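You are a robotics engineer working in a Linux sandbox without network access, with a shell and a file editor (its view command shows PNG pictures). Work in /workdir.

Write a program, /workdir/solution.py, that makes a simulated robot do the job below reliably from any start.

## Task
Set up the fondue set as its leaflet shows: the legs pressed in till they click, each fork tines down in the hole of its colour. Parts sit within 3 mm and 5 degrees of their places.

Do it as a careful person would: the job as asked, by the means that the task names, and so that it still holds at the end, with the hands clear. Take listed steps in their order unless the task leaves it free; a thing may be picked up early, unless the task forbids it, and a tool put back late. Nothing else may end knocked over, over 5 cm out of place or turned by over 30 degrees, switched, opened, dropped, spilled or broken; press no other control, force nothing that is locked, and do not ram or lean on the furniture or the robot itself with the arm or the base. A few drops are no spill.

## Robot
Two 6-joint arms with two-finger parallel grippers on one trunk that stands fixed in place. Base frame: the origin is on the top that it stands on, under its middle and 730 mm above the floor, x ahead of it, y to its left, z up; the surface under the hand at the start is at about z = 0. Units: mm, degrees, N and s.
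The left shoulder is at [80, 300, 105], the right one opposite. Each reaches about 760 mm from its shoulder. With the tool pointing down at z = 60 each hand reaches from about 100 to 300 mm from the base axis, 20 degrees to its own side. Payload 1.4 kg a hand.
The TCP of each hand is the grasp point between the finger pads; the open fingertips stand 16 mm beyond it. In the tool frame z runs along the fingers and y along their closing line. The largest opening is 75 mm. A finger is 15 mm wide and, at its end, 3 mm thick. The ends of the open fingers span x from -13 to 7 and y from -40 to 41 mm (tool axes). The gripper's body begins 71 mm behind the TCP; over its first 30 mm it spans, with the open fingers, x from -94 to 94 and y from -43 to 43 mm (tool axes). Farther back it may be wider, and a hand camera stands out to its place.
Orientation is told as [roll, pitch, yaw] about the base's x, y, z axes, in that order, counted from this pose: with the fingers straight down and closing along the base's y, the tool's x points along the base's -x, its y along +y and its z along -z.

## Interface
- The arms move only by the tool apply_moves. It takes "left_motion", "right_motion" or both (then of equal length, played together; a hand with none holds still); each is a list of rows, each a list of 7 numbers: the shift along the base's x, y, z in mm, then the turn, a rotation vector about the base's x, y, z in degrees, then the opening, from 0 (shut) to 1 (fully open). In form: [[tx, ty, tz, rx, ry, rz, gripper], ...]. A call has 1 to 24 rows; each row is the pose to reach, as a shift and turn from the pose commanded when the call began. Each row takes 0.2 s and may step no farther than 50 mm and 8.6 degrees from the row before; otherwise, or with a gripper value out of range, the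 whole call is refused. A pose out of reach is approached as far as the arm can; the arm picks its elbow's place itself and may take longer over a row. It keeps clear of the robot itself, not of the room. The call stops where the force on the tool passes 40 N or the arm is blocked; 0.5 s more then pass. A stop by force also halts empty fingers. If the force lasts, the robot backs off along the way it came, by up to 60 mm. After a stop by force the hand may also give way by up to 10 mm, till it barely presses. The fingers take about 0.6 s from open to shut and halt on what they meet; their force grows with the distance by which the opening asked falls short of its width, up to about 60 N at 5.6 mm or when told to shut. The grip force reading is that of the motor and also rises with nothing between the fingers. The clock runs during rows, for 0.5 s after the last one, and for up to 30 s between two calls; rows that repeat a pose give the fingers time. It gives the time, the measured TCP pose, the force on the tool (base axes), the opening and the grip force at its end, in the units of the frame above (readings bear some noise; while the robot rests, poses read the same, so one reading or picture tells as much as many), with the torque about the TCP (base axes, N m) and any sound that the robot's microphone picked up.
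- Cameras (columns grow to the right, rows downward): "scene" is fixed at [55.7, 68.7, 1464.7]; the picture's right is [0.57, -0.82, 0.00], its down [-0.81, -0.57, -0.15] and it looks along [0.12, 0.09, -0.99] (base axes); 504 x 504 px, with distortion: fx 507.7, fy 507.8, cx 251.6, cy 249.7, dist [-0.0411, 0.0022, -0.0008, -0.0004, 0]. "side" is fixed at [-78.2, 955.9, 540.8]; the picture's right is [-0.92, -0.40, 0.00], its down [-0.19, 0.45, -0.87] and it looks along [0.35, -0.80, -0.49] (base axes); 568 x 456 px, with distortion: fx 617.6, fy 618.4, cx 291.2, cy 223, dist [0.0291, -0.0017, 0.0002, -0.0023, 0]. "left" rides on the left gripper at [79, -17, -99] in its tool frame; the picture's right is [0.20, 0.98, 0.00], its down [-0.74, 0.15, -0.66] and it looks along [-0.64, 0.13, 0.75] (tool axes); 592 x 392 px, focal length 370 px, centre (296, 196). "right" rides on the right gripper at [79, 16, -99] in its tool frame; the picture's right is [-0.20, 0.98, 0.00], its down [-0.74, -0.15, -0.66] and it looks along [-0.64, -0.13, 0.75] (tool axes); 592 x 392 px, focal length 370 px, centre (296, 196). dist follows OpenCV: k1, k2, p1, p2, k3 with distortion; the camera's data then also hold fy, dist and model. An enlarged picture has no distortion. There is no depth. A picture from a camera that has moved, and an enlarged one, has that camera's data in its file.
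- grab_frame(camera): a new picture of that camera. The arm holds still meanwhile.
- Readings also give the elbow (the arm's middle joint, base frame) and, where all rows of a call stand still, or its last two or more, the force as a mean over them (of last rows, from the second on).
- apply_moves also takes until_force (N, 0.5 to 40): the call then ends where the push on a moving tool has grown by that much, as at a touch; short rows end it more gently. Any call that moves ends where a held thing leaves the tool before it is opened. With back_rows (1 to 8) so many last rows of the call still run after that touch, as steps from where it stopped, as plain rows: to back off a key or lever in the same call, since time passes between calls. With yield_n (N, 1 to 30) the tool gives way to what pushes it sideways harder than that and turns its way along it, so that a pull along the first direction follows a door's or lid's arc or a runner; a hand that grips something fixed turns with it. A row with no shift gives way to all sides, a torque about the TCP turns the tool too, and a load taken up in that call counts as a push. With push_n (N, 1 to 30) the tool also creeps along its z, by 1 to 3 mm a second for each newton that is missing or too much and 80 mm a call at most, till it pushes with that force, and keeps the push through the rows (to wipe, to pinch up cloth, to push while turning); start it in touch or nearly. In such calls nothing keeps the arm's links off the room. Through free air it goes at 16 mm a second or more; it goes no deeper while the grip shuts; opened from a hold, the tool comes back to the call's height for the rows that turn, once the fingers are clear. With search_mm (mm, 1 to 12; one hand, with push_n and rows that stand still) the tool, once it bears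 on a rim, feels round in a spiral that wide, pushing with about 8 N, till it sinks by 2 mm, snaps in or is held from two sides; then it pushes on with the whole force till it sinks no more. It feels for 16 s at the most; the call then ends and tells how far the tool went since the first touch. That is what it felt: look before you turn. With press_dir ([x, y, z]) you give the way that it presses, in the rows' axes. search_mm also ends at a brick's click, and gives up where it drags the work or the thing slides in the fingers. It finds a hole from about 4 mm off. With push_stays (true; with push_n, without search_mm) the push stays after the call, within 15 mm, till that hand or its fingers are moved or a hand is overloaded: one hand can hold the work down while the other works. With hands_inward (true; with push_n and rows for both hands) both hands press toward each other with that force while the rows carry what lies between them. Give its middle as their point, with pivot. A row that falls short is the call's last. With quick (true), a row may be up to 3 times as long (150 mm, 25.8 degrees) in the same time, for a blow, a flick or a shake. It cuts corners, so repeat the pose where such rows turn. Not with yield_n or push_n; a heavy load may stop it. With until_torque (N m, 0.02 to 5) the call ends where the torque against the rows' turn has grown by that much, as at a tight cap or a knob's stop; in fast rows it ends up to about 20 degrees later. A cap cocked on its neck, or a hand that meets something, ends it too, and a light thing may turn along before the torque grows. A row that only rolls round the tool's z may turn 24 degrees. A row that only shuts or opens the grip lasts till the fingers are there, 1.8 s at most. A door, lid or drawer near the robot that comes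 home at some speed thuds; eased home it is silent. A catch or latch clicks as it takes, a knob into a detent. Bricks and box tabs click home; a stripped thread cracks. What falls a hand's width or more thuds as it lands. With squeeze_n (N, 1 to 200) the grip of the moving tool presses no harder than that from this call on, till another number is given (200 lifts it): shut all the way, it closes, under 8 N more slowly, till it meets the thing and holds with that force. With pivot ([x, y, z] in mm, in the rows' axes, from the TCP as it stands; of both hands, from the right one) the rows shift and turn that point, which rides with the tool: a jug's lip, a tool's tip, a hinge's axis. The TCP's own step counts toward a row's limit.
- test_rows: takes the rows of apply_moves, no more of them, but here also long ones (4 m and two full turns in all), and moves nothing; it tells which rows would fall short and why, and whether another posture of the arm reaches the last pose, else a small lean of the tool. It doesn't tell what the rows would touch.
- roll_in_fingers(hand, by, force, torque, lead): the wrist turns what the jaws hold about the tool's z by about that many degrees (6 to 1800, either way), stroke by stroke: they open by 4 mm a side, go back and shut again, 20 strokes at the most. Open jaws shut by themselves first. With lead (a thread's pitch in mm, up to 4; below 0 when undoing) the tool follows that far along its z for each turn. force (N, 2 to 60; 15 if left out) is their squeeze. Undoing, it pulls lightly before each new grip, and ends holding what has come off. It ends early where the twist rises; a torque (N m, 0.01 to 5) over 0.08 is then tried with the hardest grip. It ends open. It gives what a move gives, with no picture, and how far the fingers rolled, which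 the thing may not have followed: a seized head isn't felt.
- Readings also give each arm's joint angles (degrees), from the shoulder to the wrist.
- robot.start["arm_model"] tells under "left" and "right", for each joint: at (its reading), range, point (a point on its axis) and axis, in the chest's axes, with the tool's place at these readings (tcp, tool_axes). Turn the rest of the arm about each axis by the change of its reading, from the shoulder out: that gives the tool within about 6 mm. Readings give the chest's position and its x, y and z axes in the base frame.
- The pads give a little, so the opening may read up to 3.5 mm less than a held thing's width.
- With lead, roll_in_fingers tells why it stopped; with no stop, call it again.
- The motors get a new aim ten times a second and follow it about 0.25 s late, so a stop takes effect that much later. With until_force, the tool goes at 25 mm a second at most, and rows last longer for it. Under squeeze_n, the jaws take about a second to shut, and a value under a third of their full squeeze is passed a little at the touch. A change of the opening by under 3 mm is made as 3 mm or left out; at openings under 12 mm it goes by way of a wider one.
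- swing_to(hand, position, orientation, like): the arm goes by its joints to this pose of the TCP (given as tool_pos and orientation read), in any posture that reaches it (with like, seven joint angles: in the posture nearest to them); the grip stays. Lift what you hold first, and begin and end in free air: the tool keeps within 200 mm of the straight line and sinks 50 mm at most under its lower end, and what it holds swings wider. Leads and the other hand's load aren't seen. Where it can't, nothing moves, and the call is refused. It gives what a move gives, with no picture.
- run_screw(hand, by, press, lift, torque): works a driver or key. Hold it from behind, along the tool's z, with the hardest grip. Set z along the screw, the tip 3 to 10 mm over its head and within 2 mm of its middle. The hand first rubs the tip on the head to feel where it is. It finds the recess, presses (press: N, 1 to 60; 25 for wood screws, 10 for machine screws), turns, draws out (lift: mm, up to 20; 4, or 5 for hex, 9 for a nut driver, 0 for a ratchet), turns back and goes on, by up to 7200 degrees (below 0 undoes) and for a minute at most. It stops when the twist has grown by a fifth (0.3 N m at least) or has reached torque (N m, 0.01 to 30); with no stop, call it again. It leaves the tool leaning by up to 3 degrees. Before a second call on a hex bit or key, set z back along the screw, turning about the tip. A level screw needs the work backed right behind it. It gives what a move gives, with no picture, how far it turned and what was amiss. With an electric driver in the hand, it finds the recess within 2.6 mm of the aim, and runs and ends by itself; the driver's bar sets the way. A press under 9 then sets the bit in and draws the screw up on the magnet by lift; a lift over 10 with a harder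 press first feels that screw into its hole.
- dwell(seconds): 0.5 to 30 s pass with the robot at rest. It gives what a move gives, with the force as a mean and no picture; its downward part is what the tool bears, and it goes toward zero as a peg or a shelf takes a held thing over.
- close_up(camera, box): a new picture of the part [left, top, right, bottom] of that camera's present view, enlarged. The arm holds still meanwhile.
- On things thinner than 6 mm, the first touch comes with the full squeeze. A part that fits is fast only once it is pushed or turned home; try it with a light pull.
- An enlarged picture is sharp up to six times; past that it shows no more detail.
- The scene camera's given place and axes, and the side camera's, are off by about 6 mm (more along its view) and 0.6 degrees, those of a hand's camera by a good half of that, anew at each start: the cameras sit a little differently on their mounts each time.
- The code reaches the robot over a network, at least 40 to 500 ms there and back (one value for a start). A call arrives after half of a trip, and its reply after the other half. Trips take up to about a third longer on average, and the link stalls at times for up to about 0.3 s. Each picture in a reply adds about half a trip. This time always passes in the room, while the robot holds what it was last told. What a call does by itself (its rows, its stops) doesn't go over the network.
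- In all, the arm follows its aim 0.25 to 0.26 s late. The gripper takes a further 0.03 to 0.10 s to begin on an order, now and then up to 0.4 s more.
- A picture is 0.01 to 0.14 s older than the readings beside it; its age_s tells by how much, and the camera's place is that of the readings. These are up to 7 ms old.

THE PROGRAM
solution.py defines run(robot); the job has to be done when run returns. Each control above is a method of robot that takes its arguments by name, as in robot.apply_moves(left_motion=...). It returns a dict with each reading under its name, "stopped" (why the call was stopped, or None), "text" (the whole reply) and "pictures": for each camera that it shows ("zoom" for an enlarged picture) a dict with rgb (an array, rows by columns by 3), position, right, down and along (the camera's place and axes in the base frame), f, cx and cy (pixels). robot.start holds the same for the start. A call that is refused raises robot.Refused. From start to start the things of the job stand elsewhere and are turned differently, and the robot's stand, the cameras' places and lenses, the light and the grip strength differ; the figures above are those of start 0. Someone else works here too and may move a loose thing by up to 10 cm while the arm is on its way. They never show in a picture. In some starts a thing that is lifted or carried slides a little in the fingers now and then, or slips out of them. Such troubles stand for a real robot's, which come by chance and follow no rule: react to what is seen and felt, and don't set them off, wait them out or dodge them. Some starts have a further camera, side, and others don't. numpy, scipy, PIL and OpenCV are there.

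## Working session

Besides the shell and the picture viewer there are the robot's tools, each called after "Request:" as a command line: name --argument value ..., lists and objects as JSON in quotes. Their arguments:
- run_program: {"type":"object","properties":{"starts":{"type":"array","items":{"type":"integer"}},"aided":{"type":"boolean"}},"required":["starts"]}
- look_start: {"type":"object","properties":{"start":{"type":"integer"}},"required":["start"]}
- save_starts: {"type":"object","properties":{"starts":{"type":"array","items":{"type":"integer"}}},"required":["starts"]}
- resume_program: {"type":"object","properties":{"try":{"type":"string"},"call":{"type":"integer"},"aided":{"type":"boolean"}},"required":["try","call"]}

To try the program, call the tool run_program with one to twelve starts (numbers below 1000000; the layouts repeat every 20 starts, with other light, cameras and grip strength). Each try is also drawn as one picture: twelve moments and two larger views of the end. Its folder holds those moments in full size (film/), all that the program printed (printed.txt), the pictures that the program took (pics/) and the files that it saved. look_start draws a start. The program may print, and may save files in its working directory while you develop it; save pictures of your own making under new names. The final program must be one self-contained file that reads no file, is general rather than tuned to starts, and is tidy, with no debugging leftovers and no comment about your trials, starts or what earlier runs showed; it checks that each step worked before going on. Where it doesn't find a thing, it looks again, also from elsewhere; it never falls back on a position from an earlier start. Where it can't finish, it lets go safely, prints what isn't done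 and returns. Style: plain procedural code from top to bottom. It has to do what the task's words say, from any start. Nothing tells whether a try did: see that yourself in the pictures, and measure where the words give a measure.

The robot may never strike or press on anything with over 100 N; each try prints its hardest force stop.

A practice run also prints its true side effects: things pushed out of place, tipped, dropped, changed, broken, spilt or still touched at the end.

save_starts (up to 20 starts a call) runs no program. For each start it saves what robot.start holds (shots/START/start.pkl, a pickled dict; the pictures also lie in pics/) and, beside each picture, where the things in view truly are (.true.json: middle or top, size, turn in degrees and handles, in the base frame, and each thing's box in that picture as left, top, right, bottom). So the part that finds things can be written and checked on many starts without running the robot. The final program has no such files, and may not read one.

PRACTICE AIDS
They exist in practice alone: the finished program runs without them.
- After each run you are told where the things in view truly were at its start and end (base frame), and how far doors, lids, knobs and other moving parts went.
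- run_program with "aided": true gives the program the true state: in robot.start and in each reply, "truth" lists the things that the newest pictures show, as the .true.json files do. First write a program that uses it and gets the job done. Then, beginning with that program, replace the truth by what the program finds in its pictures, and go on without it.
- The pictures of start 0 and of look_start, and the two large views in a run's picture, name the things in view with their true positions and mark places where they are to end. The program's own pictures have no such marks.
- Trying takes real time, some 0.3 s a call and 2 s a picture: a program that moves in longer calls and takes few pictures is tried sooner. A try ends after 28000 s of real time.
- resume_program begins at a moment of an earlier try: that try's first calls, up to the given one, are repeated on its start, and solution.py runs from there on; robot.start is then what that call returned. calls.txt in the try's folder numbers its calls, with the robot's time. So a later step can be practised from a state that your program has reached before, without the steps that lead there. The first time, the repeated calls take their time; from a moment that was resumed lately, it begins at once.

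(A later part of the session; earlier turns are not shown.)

```bash
cd /workdir && cat src/g_steps.py src/h_job.py src/z_dev.py
```

```text
# ------------------------------------------------------------------ taking and placing

def levelled(job, name, pose):
    """The pose without a tilt that is too small to be told from none, and not sunk into the board."""
    axis, middle = np.abs(pose[2, :3]).argmax(), frame(UP * PARTS[name]['middle'])
    upright = UP * np.sign(pose[2, axis])
    if angle(pose[:3, axis], upright) < 7.5:
        pose = swung(pose @ middle, axis, upright) @ inverse(middle)
    under = [TABLE, *put_at(job['board'], SURROUNDINGS[:1])]
    return raised(pose, max(-gaps_to(under, carry(pose, surface_points(PARTS[name]['solids']))).min(), 0))


def leaving_merits(job, name, places):
    """For each of the part's grasps, how well it serves at the best of some places."""
    return np.max([grasp_merits(job, name, place, True)[1].max(0) for place in places], 0)


def choose_grasp(job, name, places):
    """The grasp that serves best both where the part is and at one of `places`, as a tool pose in the part's frame."""
    tools, taking = grasp_merits(job, name, job['things'][name], False)
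    leaving = leaving_merits(job, name, places)
    least = np.minimum(taking, leaving)
    value = np.where(least > 0, least + 0.3 * (taking + leaving) - [cost for _, cost in PARTS[name]['grasps']], -9)
    best = np.unravel_index(value.argmax(), value.shape)
    note('grasp', name, [int(b) for b in best], taking[best], leaving[best[1]])  # dbg
    return inverse(job['things'][name]) @ tools[best] if value[best] > -9 else None


def choose_place(job, name, places):
    """Which of `places`, and how turned, the hand reaches best with the part as it holds it."""
    arm, part = job['arms'][0], PARTS[name]
    places = (np.array(places)[:, None] @ part['spins']).reshape(-1, 4, 4)
    value = merit(arm, raised(places, 2.5) @ inverse(arm['held']), obstacles(job, arm), part['width'] + 8, part['entry'] + 20)
    note('place', name, len(places), value.max(), six_of(places[value.argmax()]))  # dbg
    return places[value.argmax()] if value.max() > 0 else None


def stopovers(job, name, places):
    """Poses on free spots of the board from which one grasp brings the part to one of `places`."""
    part, spots, found = PARTS[name], table_spots(job, 20), []
    spots, leaving = spots[spots[:, 2] == BOARD_TOP], leaving_merits(job, name, places)
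    for rest in part['rests']:
        for turn in resting(part, rest, range(0, 360, 20) if rest[0] == 90 else [0]):
            points = carry(frame(spots) @ turn, surface_points(part['solids']))
            inside = -gaps_to(put_at(job['board'], SURROUNDINGS[:1]), points * [1, 1, 0] - UP * 20).max(1)
            room = np.minimum(gaps_to(set_solids(job, name) + job['rests'], points, 45.0).min(1), inside * 2)
            for best in np.argsort(np.abs(length(spots - job['arms'][0]['foot']) - 280) / 8 - room)[:8:3]:
                pose = frame(spots[best]) @ turn
                if room[best] > 15 and np.minimum(grasp_merits(job, name, pose, False)[1], leaving).max() > 0.4:
                    found.append(pose)
    return found


def shortest_way(job, name, choose, least_stops=0):
    """What `choose` picks for the part's place or else for a stopover on the way there, and the number of stopovers."""
    places = [raised(goal_of(job, name), PARTS[name].get('let_go', 0))]
    for stops in range(3):
        chosen = choose(job, name, places) if places and stops >= least_stops else None
        if chosen is not None:
            return chosen, stops
        places = places and stopovers(job, name, places)
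    raise Failed(f'there is no way to bring the {name} to its place')


def close_in(job, name, grasp):
    """Bring the open fingers round a part, checking on the way that it is still there."""
    arm, part = job['arms'][0], PARTS[name]
    arm['opening'] = part['opening']
    travel(job, arm, above(arm, job['things'][name] @ grasp, part['rise'] + 15))
    for height in (part['rise'] - 15, 0):
        pose = part_in(job, [hand_view(arm)], name, job['things'][name], [6, 6, 4, 0.4, 0.4, 0.5])
        if pose is None:
            raise Failed(f'the {name} is no longer where it was')
        job['things'][name] = pose
        rebase(arm)
        glide(arm, raised(pose @ grasp, height), 8)
    if length((tool_now(arm) - pose @ grasp)[:3, 3]) > 4.5:
        raise Failed(f"the fingers don't get round the {name}")


def take(job, name, grasp):
    arm, part = job['arms'][0], PARTS[name]
    close_in(job, name, grasp)
    job['upset'].add(name)
    if abs(set_opening(arm, 0) + 1.5 - part['width']) > 3.5:
        raise Failed(f"the fingers didn't shut on the {name}")
    held = inverse(tool_now(arm)) @ job['things'].pop(name)
    arm.update(holds=name, slid=False, held=frame([0, -(held @ grasp)[1, 3], 0]) @ held)
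    glide(arm, above(arm, tool_aim(arm), part['rise']), 10)
    rebase(arm)
    arm['lifted'] = tool_now(arm)
    check_grip(job, arm, fresh=True)


def turned_like(name, goal, pose):
    """The place `goal`, turned about its own axis as near to `pose` as the part's symmetry allows."""
    turn = heading((inverse(goal) @ pose)[:2, 0])
    return goal @ about('z', turn if PARTS[name]['spins'] is ROUND else 180 * round(turn / 180))


def bring(arm, place, height):
    """Move the held part straight to that height over a place. Returns how it then stands to the place."""
    glide(arm, raised(place, height) @ inverse(arm['held']), 5)
    note('bring', height, six_of(inverse(place) @ tool_now(arm) @ arm['held']))  # dbg
    return six_of(frame(-place[:3, 3]) @ tool_now(arm) @ arm['held'] @ inverse(place) @ frame(place[:3, 3]))


def settle(arm, place, height):
    """Bring the held part to that height over a place, making up for what the arm falls short."""
    for _ in range(5):
        rebase(arm)
        off = bring(arm, place, height)
        if length(off[:2]) < 0.7 and length(off[3:]) < 1:
            break


def aim(job, place):
    """Bring the held part right over its place in the set. Returns that place as this arm has to go for it."""
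    arm = job['arms'][0]
    name, entry = arm['holds'], PARTS[arm['holds']]['entry']
    bring(arm, place, entry + 8)
    view = hand_view(arm) if PARTS[name]['kind'] == 'leg' else check_grip(job, arm)
    corrected = name != 'pot' and angle(view['tool'][:3, 2], -UP) < 48 and anchored(job, view, 1)
    watched = (arm['slid'] or not corrected) and watch_grip(job)
    if corrected and not watched:
        place = view['pose'] @ inverse(corrected['pose']) @ place
    place = turned_like(name, place, tool_now(arm) @ arm['held'])
    settle(arm, place, entry + 3)
    return place


def held_up(arm):
    """How far the hand is held above its command, which tells how hard it presses."""
    return (tool_now(arm) - tool_aim(arm))[2, 3]


def press(job, name, tool):
    """Push a leg down, harder step by step, till it clicks."""
    arm = job['arms'][0]
    for depth in range(6, 31, 4):
        glide(arm, raised(tool, -depth), 5)
        if arm['clicked'] or held_up(arm) > 11:
            break
    if not arm['clicked']:
        raise Failed(f"the {name} doesn't click")
    job['clicked'].add(name)


def draw_back(arm, opening):
    """Stop pressing, open the fingers and draw them off the part."""
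    if held_up(arm) > 4:
        glide(arm, raised(tool_now(arm), -1.5), 6)
    arm['holds'] = None
    set_opening(arm, opening)
    tool = tool_aim(arm)
    glide(arm, frame(-tool[:3, 2] * 42) @ tool if angle(tool[:3, 2], -UP) > 48 else above(arm, tool, 42), 10)
    rebase(arm)


def let_go(job):
    arm = job['arms'][0]
    name = arm['holds']
    job['things'][name] = tool_now(arm) @ arm['held']
    side(job, job['things'][name][:3, 3] + [0, 0, PARTS[name]['entry']])  # dbg
    draw_back(arm, PARTS[name]['width'] + (22 if name == 'pot' else 10))


def stand_fork(job, place):
    """Set down a fork that hangs in its hole. Let go upright it would topple, so it is left leaning toward the hand,
    with its tines at the hole's far side, and then nudged up a little farther each time till it stays."""
    arm = job['arms'][0]
    name, tool = arm['holds'], place @ inverse(arm['held'])
    way = np.sign(tool[:3, 2] @ place[:3, 0])
    fingertip = carry(inverse(arm['seen']), [[FINGER[-1, 1], 0, 16], [FINGER[-1, 2], 0, 16]])
    fingertip = fingertip[np.argmax(way * fingertip[:, 0])]
    foot = frame([way * HOLE_PLAY, 0, 0])
    bring(arm, place, 8)
    if bring(arm, place @ foot @ about('y', -way * 3), -1.5)[2] > 3.5:
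        raise Failed(f"the {name} doesn't go down")
    let_go(job)
    set_opening(arm, 0)
    back = frame(place[:3, :3] @ ([-way * 32, 0, 166] - fingertip)) @ tool
    glide(arm, back, 8)
    stood = tool @ arm['seen'] @ foot
    for push in np.arange(26, 34, 0.6):
        glide(arm, frame(place[:3, 0] * way * push) @ back, 5)
        note('pushed', push, (tool_now(arm) - back)[:3, 3] @ place[:3, :3] * [way, 1, 1])  # dbg
        side(job, place[:3, 3] + [0, 0, 110], 80)  # dbg
        glide(arm, back, 8)
        views = [hand_view(arm)]
        poses = [fit_outline(views, PARTS[name], stood @ about('y', -way * lean), [1.5, 1.5, 1.5, 0.5, 0.5, 0.1])[0] for lean in (0, 7)]
        note('stays?', [round(float(evidence(job, views, name, pose)), 2) for pose in poses])  # dbg
        if evidence(job, views, name, poses[0]) > evidence(job, views, name, poses[1]):
            break
    job['things'][name] = place


def leave(job, place, in_set):
    """Put the held part down: in its place in the set, or on a free spot."""
    arm = job['arms'][0]
    name, part = arm['holds'], PARTS[arm['holds']]
    travel(job, arm, above(arm, place @ inverse(arm['held']), part['entry'] + 22))
    if part['kind'] != 'leg':
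        check_grip(job, arm)
    if in_set:
        place = aim(job, place)
        side(job, place[:3, 3] + [0, 0, part['entry']])  # dbg
        rebase(arm)
        arm.update(slid=True, clicked=False)
        if bring(arm, place, part['entry'] - 7)[2] > part['entry'] - 3.5:
            raise Failed(f"the {name} doesn't go in")
    if in_set and part['kind'] == 'fork':
        stand_fork(job, place)
        return
    if in_set and part['kind'] == 'leg':
        press(job, name, place @ inverse(arm['held']))
    elif bring(arm, place, -4 if name == 'pot' else -2)[2] > 3.5:
        raise Failed(f"the {name} doesn't go down")
    elif in_set and 'let_go' in part:
        settle(arm, place, -1)
    let_go(job)


def press_leg(job, name):
    """Press a leg that stands loose in its socket home, with the fingertips on its shoulder."""
    arm, pose = job['arms'][0], job['things'][name]
    grasp = np.array([tool for tool, _ in grasps([0, 0, 84], (0, 8, -8, 15), range(0, 360, 20))])
    grasp = grasp[merit(arm, pose @ grasp, obstacles(job, arm, name), 16, 40).argmax()]
    close_in(job, name, grasp)
    set_opening(arm, 6)
    arm['clicked'] = False
    press(job, name, raised(tool_aim(arm), -4))
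    draw_back(arm, 20)


# ------------------------------------------------------------------ the job

def misfit(job, name):
    """How far the part was last seen from its place, in mm and in degrees."""
    pose, entry = job['things'][name], [[0, 0, PARTS[name]['entry']]]
    goal = turned_like(name, goal_of(job, name), pose)
    turn = length(six_of(inverse(goal) @ pose)[3:]) if name == 'pot' else angle(pose[:3, 2], goal[:3, 2])
    note('in place?', name, carry(pose, entry)[0] - carry(goal, entry)[0], six_of(inverse(goal) @ pose)[3:])  # dbg
    return length(carry(pose, entry) - carry(goal, entry))[0], turn


def back_off(job):
    """After a step has failed: rise clear of what the hand may touch, keeping hold of a part that is still in it."""
    arm = job['arms'][0]
    park(job, job['arms'][1], 0)
    if not arm['holds'] and arm['opening'] < 12:
        set_opening(arm, min(width_now(arm) + 14, 75))
    points = np.vstack([carry(tool_now(arm), hand_balls(arm, arm['opening'])[:, :3])]
                       + [surface_points([part]) for part in load_solids(arm)])
    if gaps_to([TABLE, *set_solids(job)], points).min() < 25:
        glide(arm, above(arm, tool_now(arm), 55), 10)
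    rebase(arm)
    if arm['holds'] and PARTS[arm['holds']]['kind'] == 'leg':
        travel(job, arm, arm['lifted'])  # a dark leg can't be made out against the dark base
        check_grip(job, arm)


def set_in(job, name):
    """Bring one part to its place, and look that it is there."""
    arm, kind, failed, misses, looks = job['arms'][0], PARTS[name]['kind'], False, 0, 0
    for _ in range(16):
        try:
            if failed:
                failed = False
                back_off(job)
            if name in job['clicked']:
                job['things'][name] = goal_of(job, name)
                return
            if not arm['holds']:
                locate(job, name)
                off, turn = misfit(job, name)
                most_off, most_turn = PARTS[name].get('within', (3, 5))
                looks += off < 8
                if kind == 'leg' and off < 8 and turn < 15:
                    press_leg(job, name)
                    continue
                if off < most_off and turn < most_turn or looks > 3 and off < most_off + 1.5 and turn < 4.6:
                    return
                if kind == 'fork' and looks > 5 and off < 8:
                    print(f'The {name} is in its hole, but leans by {turn:.0f} degrees.')
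                    return
                job['things'][name] = levelled(job, name, job['things'][name])
                take(job, name, shortest_way(job, name, choose_grasp)[0])
                misses = 0
            misses += 1
            place, stops = shortest_way(job, name, choose_place, least_stops=int(misses % 4 == 0))
            leave(job, place, in_set=stops == 0)
        except Failed as why:
            print(f'{name}: {why}')
            note('FAILED', name, why)  # dbg
            failed = True
            if arm['lost']:
                job['last'][name], arm['lost'] = tool_now(arm)[:3, 3], False
    raise Failed(f"the {name} couldn't be set in its place")


def clear_hands(job):
    """Put down what the hand still holds, and draw both arms in."""
    arm = job['arms'][0]
    if arm['holds']:
        back_off(job)
        leave(job, shortest_way(job, arm['holds'], choose_place, least_stops=1)[0], in_set=False)
    for arm in job['arms'][::-1]:
        park(job, arm, 0)


def run(robot):
    job, left = None, list(PARTS)
    try:
        job = survey(robot, [describe_arm(robot, hand) for hand in ('left', 'right')])
        DEV['job'] = job  # dbg
        for name in PARTS:
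            set_in(job, name)
            left.remove(name)
            print('ok', name, DEV['n'], job['arms'][0]['reply']['clock'], end='; ')  # dbg
    except Failed as why:
        print(f'Stopped: {why}. Not done: {", ".join(left)}.')
    try:
        if job:
            clear_hands(job)
    except Failed as why:
        print(f"The hands couldn't be drawn clear: {why}.")
    if not left:
        print('The fondue set is set up.')


# ---- development harness
import pickle as _pickle, traceback as _tb
np.set_printoptions(precision=2, suppress=True, linewidth=200)
DEV = {'log': [], 'notes': [], 'marks': [], 'n': 0}
def note(*a):
    s = ' '.join(('%.2f' % x) if isinstance(x, (float, np.floating)) else str(x) for x in a)
    DEV['notes'].append('[%d] %s' % (DEV['n'], s))
    if DEV.get('echo'): print(DEV['notes'][-1])
def extra(reply):
    return ' | '.join(l for l in reply['text'].split('\n') if not l.startswith(('left_', 'right_', 'chest', 'clock', 'left joints', 'right joints', 'truth')))[:400]
def mark(name, data):
    DEV['marks'].append((DEV['n'], name, data))
class Spy:
    def __init__(s, robot):
        s.robot, s.start, s.Refused = robot, robot.start, robot.Refused
        s.keep('start', {}, robot.start)
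    def keep(s, name, kw, r):
        r = dict(r)
        r['pictures'] = {c: {k: (cv2.imencode('.png', v[:, :, ::-1])[1] if k == 'rgb' else v) for k, v in p.items()} for c, p in r.get('pictures', {}).items()}
        r['kw'] = kw
        DEV['log'].append((name, r))
    def __getattr__(s, name):
        def call(**kw):
            r = getattr(s.robot, name)(**kw)
            DEV['n'] += 1
            s.keep(name, kw, r)
            if 'truth' in r: DEV['truth'] = r['truth']
            return r
        return call
_run = run
def run(robot):
    try:
        _run(Spy(robot))
    except Exception:
        t = _tb.format_exc(); print(t[-900:]); note(t)
    if not DEV.get('replay'):
        _pickle.dump(DEV['log'], open('log.pkl', 'wb'))
        _pickle.dump(DEV['marks'], open('marks.pkl', 'wb'))
        open('notes.txt', 'w').write('\n'.join(DEV['notes']) + '\n')
def side(job, place, size=45):
    robot = job['robot']
    if 'side' in robot.start['pictures']:
        take_picture(robot, 'side', zoom_box(robot, 'side', read_camera(robot.start['pictures']['side']), grid([-size, size], [-size, size], [-size, size]) + place))
```

Request:
run_program --starts '[42,44,57,5,21,51]' --aided true

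```text
start 42: the program ran to its end; ended at 1129 s after 653 calls; force stops 0; side effects: none; picture: runs/017_start42/film.png
truly, at the start (base frame, mm): burner cup middle [249.0, 325.0, 24.0], turned 17.0 degrees; fuel tin middle [115.0, 147.0, 15.0], turned -111.0 degrees; burner lid middle [240.0, 149.0, 25.0], turned -105.0 degrees; pot ring middle [425.0, -5.0, 16.0], turned -90.0 degrees; fondue pot middle [327.0, 472.0, 41.0], turned 20.0 degrees; fondue fork middle [261.0, -19.0, 27.0], turned -90.0 degrees; fondue fork middle [261.0, 65.0, 27.0], turned -90.0 degrees; fondue fork middle [261.0, -61.0, 27.0], turned -90.0 degrees; fondue fork middle [261.0, 23.0, 27.0], turned -90.0 degrees; stand leg middle [185.0, 530.0, 60.0], turned -90.0 degrees; stand leg middle [185.0, 480.0, 60.0], turned -90.0 degrees; stand leg middle [185.0, 430.0, 60.0], turned -90.0 degrees; fondue base middle [384.0, 240.0, 45.0], turned -90.0 degrees; teal t-shirt middle [338.0, -211.0, 32.0], its own corners (two of the hem, then the upper outer ends) [[259.0, -215.0, 1.0], [331.0, -207.0, 1.0], [387.0, -309.0, 1.0], [283.0, -134.0, 1.0]], the middle of its top edge [422.0, -233.0, 5.0], 20% lying open; grey work board middle [320.0, 240.0, 16.0], turned -90.0 degrees; fondue set leaflet middle [595.0, 240.0, 133.0], turned -90.0 degrees
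truly, at the end (base frame, mm): burner cup middle [379.0, 265.0, 42.0], turned -1.0 degrees; fuel tin middle [381.0, 266.0, 47.0], turned -63.0 degrees; burner lid middle [380.0, 265.0, 64.0], turned -65.0 degrees; pot ring middle [379.0, 265.0, 116.0], turned -64.0 degrees; fondue pot middle [381.0, 266.0, 146.0], turned -90.0 degrees; fondue fork middle [437.0, 149.0, 121.0], turned 89.0 degrees; fondue fork middle [401.0, 149.0, 121.0], turned 90.0 degrees; fondue fork middle [364.0, 149.0, 121.0], turned 87.0 degrees; fondue fork middle [328.0, 149.0, 121.0], turned 89.0 degrees; stand leg middle [351.0, 215.0, 76.0], turned -172.0 degrees; stand leg middle [351.0, 315.0, 76.0], turned -140.0 degrees; stand leg middle [438.0, 265.0, 76.0], turned -148.0 degrees; teal t-shirt middle [338.0, -211.0, 32.0], its own corners (two of the hem, then the upper outer ends) [[259.0, -215.0, 1.0], [331.0, -207.0, 1.0], [387.0, -309.0, 1.0], [283.0, -134.0, 1.0]], the middle of its top edge [422.0, -233.0, 5.0], 20% lying open; grey work board middle [320.0, 240.0, 16.0], turned -90.0 degrees; fondue base middle [384.0, 240.0, 45.0], turned -90.0 degrees; fondue set leaflet middle [595.0, 240.0, 133.0], turned -90.0 degrees
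ok cup 81 196.8; ok tin 110 241.9; ok lid 137 283.9; ok leg 1 161 323.2; ok leg 2 184 360.3; ok leg 3 207 398.3; ok ring 234 444.2; ok pot 271 515.0; ok red fork 354 635.4; ok yellow fork 491 853.1; ok green fork 571 983.2; blue fork: the arm was stopped on its way
ok blue fork 652 1112.4; The fondue set is set up.

start 44: the program ran to its end; ended at 941 s after 537 calls; force stops 0; side effects: none; picture: runs/017_start44/film.png
truly, at the start (base frame, mm): burner cup middle [213.0, 187.0, 24.0], turned 11.0 degrees; fuel tin middle [92.0, 120.0, 15.0], turned -127.0 degrees; burner lid middle [244.0, 304.0, 25.0], turned 79.0 degrees; pot ring middle [425.0, 45.0, 16.0], turned -90.0 degrees; fondue pot middle [306.0, 531.0, 41.0], turned 58.0 degrees; fondue fork middle [261.0, 31.0, 27.0], turned -90.0 degrees; fondue fork middle [261.0, 115.0, 27.0], turned -90.0 degrees; fondue fork middle [261.0, -11.0, 27.0], turned -90.0 degrees; fondue fork middle [261.0, 73.0, 27.0], turned -90.0 degrees; stand leg middle [185.0, 580.0, 60.0], turned -90.0 degrees; stand leg middle [185.0, 530.0, 60.0], turned -90.0 degrees; stand leg middle [185.0, 480.0, 60.0], turned -90.0 degrees; fondue base middle [384.0, 290.0, 45.0], turned -90.0 degrees; grey work board middle [320.0, 290.0, 16.0], turned -90.0 degrees; teal t-shirt middle [338.0, -161.0, 32.0], its own corners (two of the hem, then the upper outer ends) [[259.0, -165.0, 1.0], [331.0, -157.0, 1.0], [387.0, -259.0, 1.0], [283.0, -84.0, 1.0]], the middle of its top edge [422.0, -183.0, 5.0], 20% lying open; fondue set leaflet middle [595.0, 290.0, 133.0], turned -90.0 degrees
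truly, at the end (base frame, mm): burner cup middle [380.0, 314.0, 42.0], turned 44.0 degrees; burner lid middle [380.0, 315.0, 64.0], turned 75.0 degrees; pot ring middle [380.0, 315.0, 116.0], turned -59.0 degrees; fondue pot middle [382.0, 315.0, 146.0], turned 91.0 degrees; fondue fork middle [436.0, 198.0, 121.0], turned 88.0 degrees; fondue fork middle [401.0, 198.0, 121.0], turned 90.0 degrees; fondue fork middle [365.0, 198.0, 121.0], turned 93.0 degrees; fondue fork middle [328.0, 198.0, 121.0], turned 89.0 degrees; stand leg middle [351.0, 265.0, 76.0], turned -159.0 degrees; stand leg middle [351.0, 365.0, 76.0], turned -137.0 degrees; stand leg middle [438.0, 315.0, 76.0], turned -129.0 degrees; grey work board middle [320.0, 290.0, 16.0], turned -90.0 degrees; fondue base middle [384.0, 290.0, 45.0], turned -90.0 degrees; teal t-shirt middle [338.0, -161.0, 32.0], its own corners (two of the hem, then the upper outer ends) [[259.0, -165.0, 1.0], [331.0, -157.0, 1.0], [387.0, -259.0, 1.0], [283.0, -84.0, 1.0]], the middle of its top edge [422.0, -183.0, 5.0], 20% lying open; fondue set leaflet middle [595.0, 290.0, 133.0], turned -90.0 degrees; lid middle [615.0, -280.0, 167.0], turned -90.0 degrees
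ok cup 76 174.7; ok tin 106 222.1; ok lid 133 259.5; leg 1: the leg 1 doesn't click
ok leg 1 179 335.1; ok leg 2 202 368.4; ok leg 3 225 403.4; ok ring 253 447.1; ok pot 290 516.8; ok red fork 354 606.3; ok yellow fork 400 697.4; ok green fork 471 810.4; ok blue fork 536 920.0; The fondue set is set up.

start 57: the program ran to its end; ended at 1501 s after 880 calls; force stops 0; side effects: none; picture: runs/017_start57/film.png
truly, at the start (base frame, mm): burner cup middle [271.0, 248.0, 24.0], turned 93.0 degrees; fuel tin middle [190.0, 148.0, 20.0], turned -95.0 degrees; burner lid middle [153.0, 61.0, 15.0], turned 152.0 degrees; pot ring middle [475.0, -5.0, 16.0], turned -90.0 degrees; fondue pot middle [410.0, 503.0, 41.0], turned -2.0 degrees; fondue fork middle [311.0, -19.0, 27.0], turned -90.0 degrees; fondue fork middle [311.0, 65.0, 27.0], turned -90.0 degrees; fondue fork middle [311.0, -61.0, 27.0], turned -90.0 degrees; fondue fork middle [311.0, 23.0, 27.0], turned -90.0 degrees; stand leg middle [235.0, 530.0, 60.0], turned -90.0 degrees; stand leg middle [235.0, 480.0, 60.0], turned -90.0 degrees; stand leg middle [235.0, 430.0, 60.0], turned -90.0 degrees; teal t-shirt middle [388.0, -211.0, 32.0], its own corners (two of the hem, then the upper outer ends) [[309.0, -215.0, 1.0], [381.0, -207.0, 1.0], [437.0, -309.0, 1.0], [333.0, -134.0, 1.0]], the middle of its top edge [472.0, -233.0, 5.0], 20% lying open; fondue base middle [434.0, 240.0, 45.0], turned -90.0 degrees; grey work board middle [370.0, 240.0, 16.0], turned -90.0 degrees; fondue set leaflet middle [645.0, 240.0, 133.0], turned -90.0 degrees
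truly, at the end (base frame, mm): burner cup middle [429.0, 266.0, 42.0], turned 105.0 degrees; fuel tin middle [430.0, 267.0, 47.0], turned 11.0 degrees; burner lid middle [430.0, 266.0, 64.0], turned -135.0 degrees; pot ring middle [431.0, 265.0, 116.0], turned -63.0 degrees; fondue pot middle [431.0, 264.0, 146.0], turned -90.0 degrees; fondue fork middle [486.0, 149.0, 121.0], turned 90.0 degrees; fondue fork middle [451.0, 148.0, 121.0], turned 91.0 degrees; fondue fork middle [414.0, 148.0, 121.0], turned 89.0 degrees; fondue fork middle [375.0, 149.0, 169.0], turned -91.0 degrees; stand leg middle [401.0, 215.0, 76.0], turned -151.0 degrees; stand leg middle [401.0, 315.0, 76.0], turned -132.0 degrees; stand leg middle [488.0, 265.0, 76.0], turned -124.0 degrees; grey work board middle [370.0, 240.0, 16.0], turned -90.0 degrees; teal t-shirt middle [388.0, -211.0, 32.0], its own corners (two of the hem, then the upper outer ends) [[309.0, -215.0, 1.0], [381.0, -207.0, 1.0], [437.0, -309.0, 1.0], [333.0, -134.0, 1.0]], the middle of its top edge [472.0, -233.0, 5.0], 20% lying open; fondue base middle [434.0, 240.0, 45.0], turned -90.0 degrees; fondue set leaflet middle [645.0, 240.0, 133.0], turned -90.0 degrees
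ok cup 68 152.7; ok tin 97 195.7; ok lid 124 236.4; ok leg 1 166 302.5; ok leg 2 190 337.3; ok leg 3 214 373.9; ok ring 241 416.5; ok pot 278 484.3; ok red fork 353 583.3; ok yellow fork 479 774.8; ok green fork 719 1121.6; blue fork: there is no way to bring the blue fork to its place
blue fork: there is no way to bring the blue fork to its place
blue fork: there is no way to bring the blue fork to its place
blue fork: there is no way to bring the blue fork to its place
blue fork: there is no way to bring the blue fork to its place
blue fork: there is no way to bring the blue fork to its place
blue fork: there is no way to bring the blue fork to its place
blue fork: there is no way to bring the blue fork to its place
blue fork: there is no way to bring the blue fork to its place
blue fork: there is no way to bring the blue fork to its place
blue fork: there is no way to bring the blue fork to its place
blue fork: there is no way to bring the blue fork to its place
blue fork: there is no way to bring the blue fork to its place
blue fork: there is no way to bring the blue fork to its place
blue fork: there is no way to bring the blue fork to its place
Stopped: the blue fork couldn't be set in its place. Not done: blue fork.

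start 5: the program ran to its end; ended at 4913 s after 2166 calls; force stops 0; side effects: none; picture: runs/017_start5/film.png
truly, at the start (base frame, mm): burner cup middle [257.0, 393.0, 24.0], turned -171.0 degrees; fuel tin middle [220.0, 295.0, 25.0], turned -90.0 degrees; burner lid middle [169.0, 215.0, 25.0], turned -122.0 degrees; pot ring middle [425.0, 45.0, 16.0], turned -90.0 degrees; fondue pot middle [365.0, 515.0, 41.0], turned 0.0 degrees; fondue fork middle [261.0, 31.0, 27.0], turned -90.0 degrees; fondue fork middle [261.0, 115.0, 27.0], turned -90.0 degrees; fondue fork middle [261.0, -11.0, 27.0], turned -90.0 degrees; fondue fork middle [261.0, 73.0, 27.0], turned -90.0 degrees; stand leg middle [185.0, 580.0, 60.0], turned -90.0 degrees; stand leg middle [185.0, 530.0, 60.0], turned -90.0 degrees; stand leg middle [185.0, 480.0, 60.0], turned -90.0 degrees; fondue base middle [384.0, 290.0, 45.0], turned -90.0 degrees; grey work board middle [320.0, 290.0, 16.0], turned -90.0 degrees; teal t-shirt middle [338.0, -161.0, 32.0], its own corners (two of the hem, then the upper outer ends) [[259.0, -165.0, 1.0], [331.0, -157.0, 1.0], [387.0, -259.0, 1.0], [283.0, -84.0, 1.0]], the middle of its top edge [422.0, -183.0, 5.0], 20% lying open; fondue set leaflet middle [598.0, 290.0, 133.0], turned -90.0 degrees
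truly, at the end (base frame, mm): burner cup middle [380.0, 315.0, 42.0], turned 160.0 degrees; fuel tin middle [381.0, 315.0, 47.0], turned -103.0 degrees; burner lid middle [379.0, 314.0, 64.0], turned -105.0 degrees; pot ring middle [379.0, 315.0, 116.0], turned -49.0 degrees; fondue pot middle [380.0, 316.0, 146.0], turned -89.0 degrees; fondue fork middle [436.0, 199.0, 121.0], turned 90.0 degrees; fondue fork middle [401.0, 197.0, 121.0], turned 91.0 degrees; fondue fork middle [369.0, 200.0, 121.0], turned 96.0 degrees; fondue fork middle [358.0, 196.0, 166.0], turned 19.0 degrees; stand leg middle [438.0, 315.0, 76.0], turned -157.0 degrees; stand leg middle [351.0, 365.0, 76.0], turned -137.0 degrees; stand leg middle [351.0, 265.0, 76.0], turned -154.0 degrees; grey work board middle [320.0, 290.0, 16.0], turned -90.0 degrees; fondue base middle [384.0, 290.0, 45.0], turned -90.0 degrees; teal t-shirt middle [338.0, -161.0, 32.0], its own corners (two of the hem, then the upper outer ends) [[259.0, -165.0, 1.0], [331.0, -157.0, 1.0], [387.0, -259.0, 1.0], [283.0, -84.0, 1.0]], the middle of its top edge [422.0, -183.0, 5.0], 20% lying open; fondue set leaflet middle [598.0, 290.0, 133.0], turned -90.0 degrees
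ok cup 82 206.9; ok tin 110 244.8; ok lid 137 284.4; ok leg 1 161 322.3; ok leg 2 183 354.1; ok leg 3 208 390.4; ok ring 235 432.4; ok pot 302 553.9; ok red fork 354 626.8; ok yellow fork 483 836.9; ok green fork 540 931.9; blue fork: the blue fork can't be found
blue fork: the blue fork can't be found
blue fork: the blue fork can't be found
blue fork: the blue fork can't be found
blue fork: the blue fork can't be found
blue fork: the blue fork can't be found
blue fork: there is no way to bring the blue fork to its place
blue fork: there is no way to bring the blue fork to its place
blue fork: there is no way to bring the blue fork to its place
blue fork: there is no way to bring the blue fork to its place
blue fork: there is no way to bring the blue fork to its place
blue fork: there is no way to bring the blue fork to its place
blue fork: there is no way to bring the blue fork to its place
blue fork: there is no way to bring the blue fork to its place
blue fork: there is no way to bring the blue fork to its place
Stopped: the blue fork couldn't be set in its place. Not done: blue fork.

start 21: the program ran to its end; ended at 1113 s after 578 calls; force stops 0; side effects: none; picture: runs/017_start21/film.png
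truly, at the start (base frame, mm): burner cup middle [293.0, -94.0, 24.0], turned 178.0 degrees; fuel tin middle [148.0, -270.0, 15.0], turned -175.0 degrees; burner lid middle [157.0, -349.0, 15.0], turned -95.0 degrees; pot ring middle [475.0, -405.0, 16.0], turned -90.0 degrees; fondue pot middle [400.0, 86.0, 41.0], turned 17.0 degrees; fondue fork middle [311.0, -419.0, 27.0], turned -90.0 degrees; fondue fork middle [311.0, -335.0, 27.0], turned -90.0 degrees; fondue fork middle [311.0, -461.0, 27.0], turned -90.0 degrees; fondue fork middle [311.0, -377.0, 27.0], turned -90.0 degrees; stand leg middle [235.0, 130.0, 60.0], turned -90.0 degrees; stand leg middle [235.0, 80.0, 60.0], turned -90.0 degrees; stand leg middle [235.0, 30.0, 60.0], turned -90.0 degrees; red napkin middle [365.0, 348.0, 17.0], its own corners [[344.0, 452.0, 1.0], [272.0, 335.0, 5.0], [356.0, 204.0, 26.0], [467.0, 404.0, 1.0]], 35% lying open; fondue base middle [434.0, -160.0, 45.0], turned -90.0 degrees; grey work board middle [370.0, -160.0, 16.0], turned -90.0 degrees; fondue set leaflet middle [649.0, -201.0, 133.0], turned -90.0 degrees
truly, at the end (base frame, mm): burner cup middle [430.0, -136.0, 42.0], turned 161.0 degrees; fuel tin middle [430.0, -137.0, 47.0], turned -50.0 degrees; burner lid middle [430.0, -137.0, 64.0], turned 70.0 degrees; pot ring middle [430.0, -134.0, 116.0], turned -24.0 degrees; fondue pot middle [430.0, -136.0, 146.0], turned -91.0 degrees; fondue fork middle [486.0, -252.0, 121.0], turned 91.0 degrees; fondue fork middle [451.0, -252.0, 121.0], turned 96.0 degrees; fondue fork middle [414.0, -253.0, 121.0], turned 85.0 degrees; fondue fork middle [378.0, -253.0, 121.0], turned 91.0 degrees; stand leg middle [401.0, -185.0, 76.0], turned -145.0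 degrees; stand leg middle [401.0, -85.0, 76.0], turned -124.0 degrees; stand leg middle [488.0, -135.0, 76.0], turned -126.0 degrees; red napkin middle [365.0, 348.0, 17.0], its own corners [[344.0, 452.0, 1.0], [272.0, 335.0, 5.0], [356.0, 204.0, 26.0], [467.0, 404.0, 1.0]], 35% lying open; grey work board middle [370.0, -160.0, 16.0], turned -90.0 degrees; fondue base middle [434.0, -160.0, 45.0], turned -90.0 degrees; teal t-shirt middle [388.0, -611.0, 32.0], its own corners (two of the hem, then the upper outer ends) [[309.0, -615.0, 1.0], [381.0, -607.0, 1.0], [437.0, -709.0, 1.0], [333.0, -534.0, 1.0]], the middle of its top edge [472.0, -633.0, 5.0], 20% lying open
ok cup 85 205.5; ok tin 122 270.4; ok lid 153 325.3; ok leg 1 177 364.8; ok leg 2 205 410.6; ok leg 3 231 453.9; ok ring 258 503.5; pot: the pot is no longer where it was
ok pot 319 637.8; red fork: the arm was stopped on its way
ok red fork 363 712.0; ok yellow fork 435 844.8; ok green fork 497 950.7; ok blue fork 577 1094.6; The fondue set is set up.

start 51: the program ran to its end; ended at 1360 s after 783 calls; force stops 0; side effects: none; picture: runs/017_start51/film.png
truly, at the start (base frame, mm): burner cup middle [296.0, -36.0, 24.0], turned -169.0 degrees; fuel tin middle [157.0, -262.0, 15.0], turned -141.0 degrees; burner lid middle [300.0, -129.0, 25.0], turned 101.0 degrees; pot ring middle [514.0, -444.0, 16.0], turned 85.0 degrees; fondue pot middle [346.0, 127.0, 41.0], turned -9.0 degrees; fondue fork middle [311.0, -419.0, 27.0], turned -90.0 degrees; fondue fork middle [311.0, -335.0, 27.0], turned -90.0 degrees; fondue fork middle [311.0, -461.0, 27.0], turned -90.0 degrees; fondue fork middle [311.0, -377.0, 27.0], turned -90.0 degrees; stand leg middle [235.0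, 130.0, 60.0], turned -90.0 degrees; stand leg middle [235.0, 80.0, 60.0], turned -90.0 degrees; stand leg middle [235.0, 30.0, 60.0], turned -90.0 degrees; red napkin middle [365.0, 348.0, 17.0], its own corners [[344.0, 452.0, 1.0], [272.0, 335.0, 5.0], [356.0, 204.0, 26.0], [467.0, 404.0, 1.0]], 35% lying open; fondue base middle [434.0, -160.0, 45.0], turned -90.0 degrees; grey work board middle [370.0, -160.0, 16.0], turned -90.0 degrees; lid middle [665.0, 260.0, 167.0], turned -90.0 degrees
truly, at the end (base frame, mm): burner cup middle [429.0, -135.0, 42.0], turned 172.0 degrees; fuel tin middle [429.0, -135.0, 47.0], turned -176.0 degrees; burner lid middle [429.0, -135.0, 64.0], turned 90.0 degrees; pot ring middle [428.0, -135.0, 116.0], turned 130.0 degrees; fondue pot middle [430.0, -135.0, 146.0], turned -89.0 degrees; fondue fork middle [487.0, -253.0, 121.0], turned 89.0 degrees; fondue fork middle [450.0, -253.0, 121.0], turned 90.0 degrees; fondue fork middle [414.0, -253.0, 121.0], turned 94.0 degrees; fondue fork middle [378.0, -253.0, 121.0], turned 87.0 degrees; stand leg middle [401.0, -85.0, 76.0], turned -124.0 degrees; stand leg middle [488.0, -135.0, 76.0], turned -141.0 degrees; stand leg middle [401.0, -185.0, 76.0], turned -136.0 degrees; red napkin middle [365.0, 348.0, 17.0], its own corners [[344.0, 452.0, 1.0], [272.0, 335.0, 5.0], [356.0, 204.0, 26.0], [467.0, 404.0, 1.0]], 35% lying open; grey work board middle [370.0, -160.0, 16.0], turned -90.0 degrees; fondue base middle [434.0, -160.0, 45.0], turned -90.0 degrees; teal t-shirt middle [388.0, -611.0, 32.0], its own corners (two of the hem, then the upper outer ends) [[309.0, -615.0, 1.0], [381.0, -607.0, 1.0], [437.0, -709.0, 1.0], [333.0, -534.0, 1.0]], the middle of its top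 edge [472.0, -633.0, 5.0], 20% lying open
ok cup 74 178.0; ok tin 106 228.3; ok lid 133 272.7; ok leg 1 157 312.2; ok leg 2 182 353.2; ok leg 3 208 393.9; ok ring 235 443.6; ok pot 296 556.5; ok red fork 414 729.8; ok yellow fork 586 1012.5; ok green fork 651 1119.0; ok blue fork 782 1341.9; The fondue set is set up.
```

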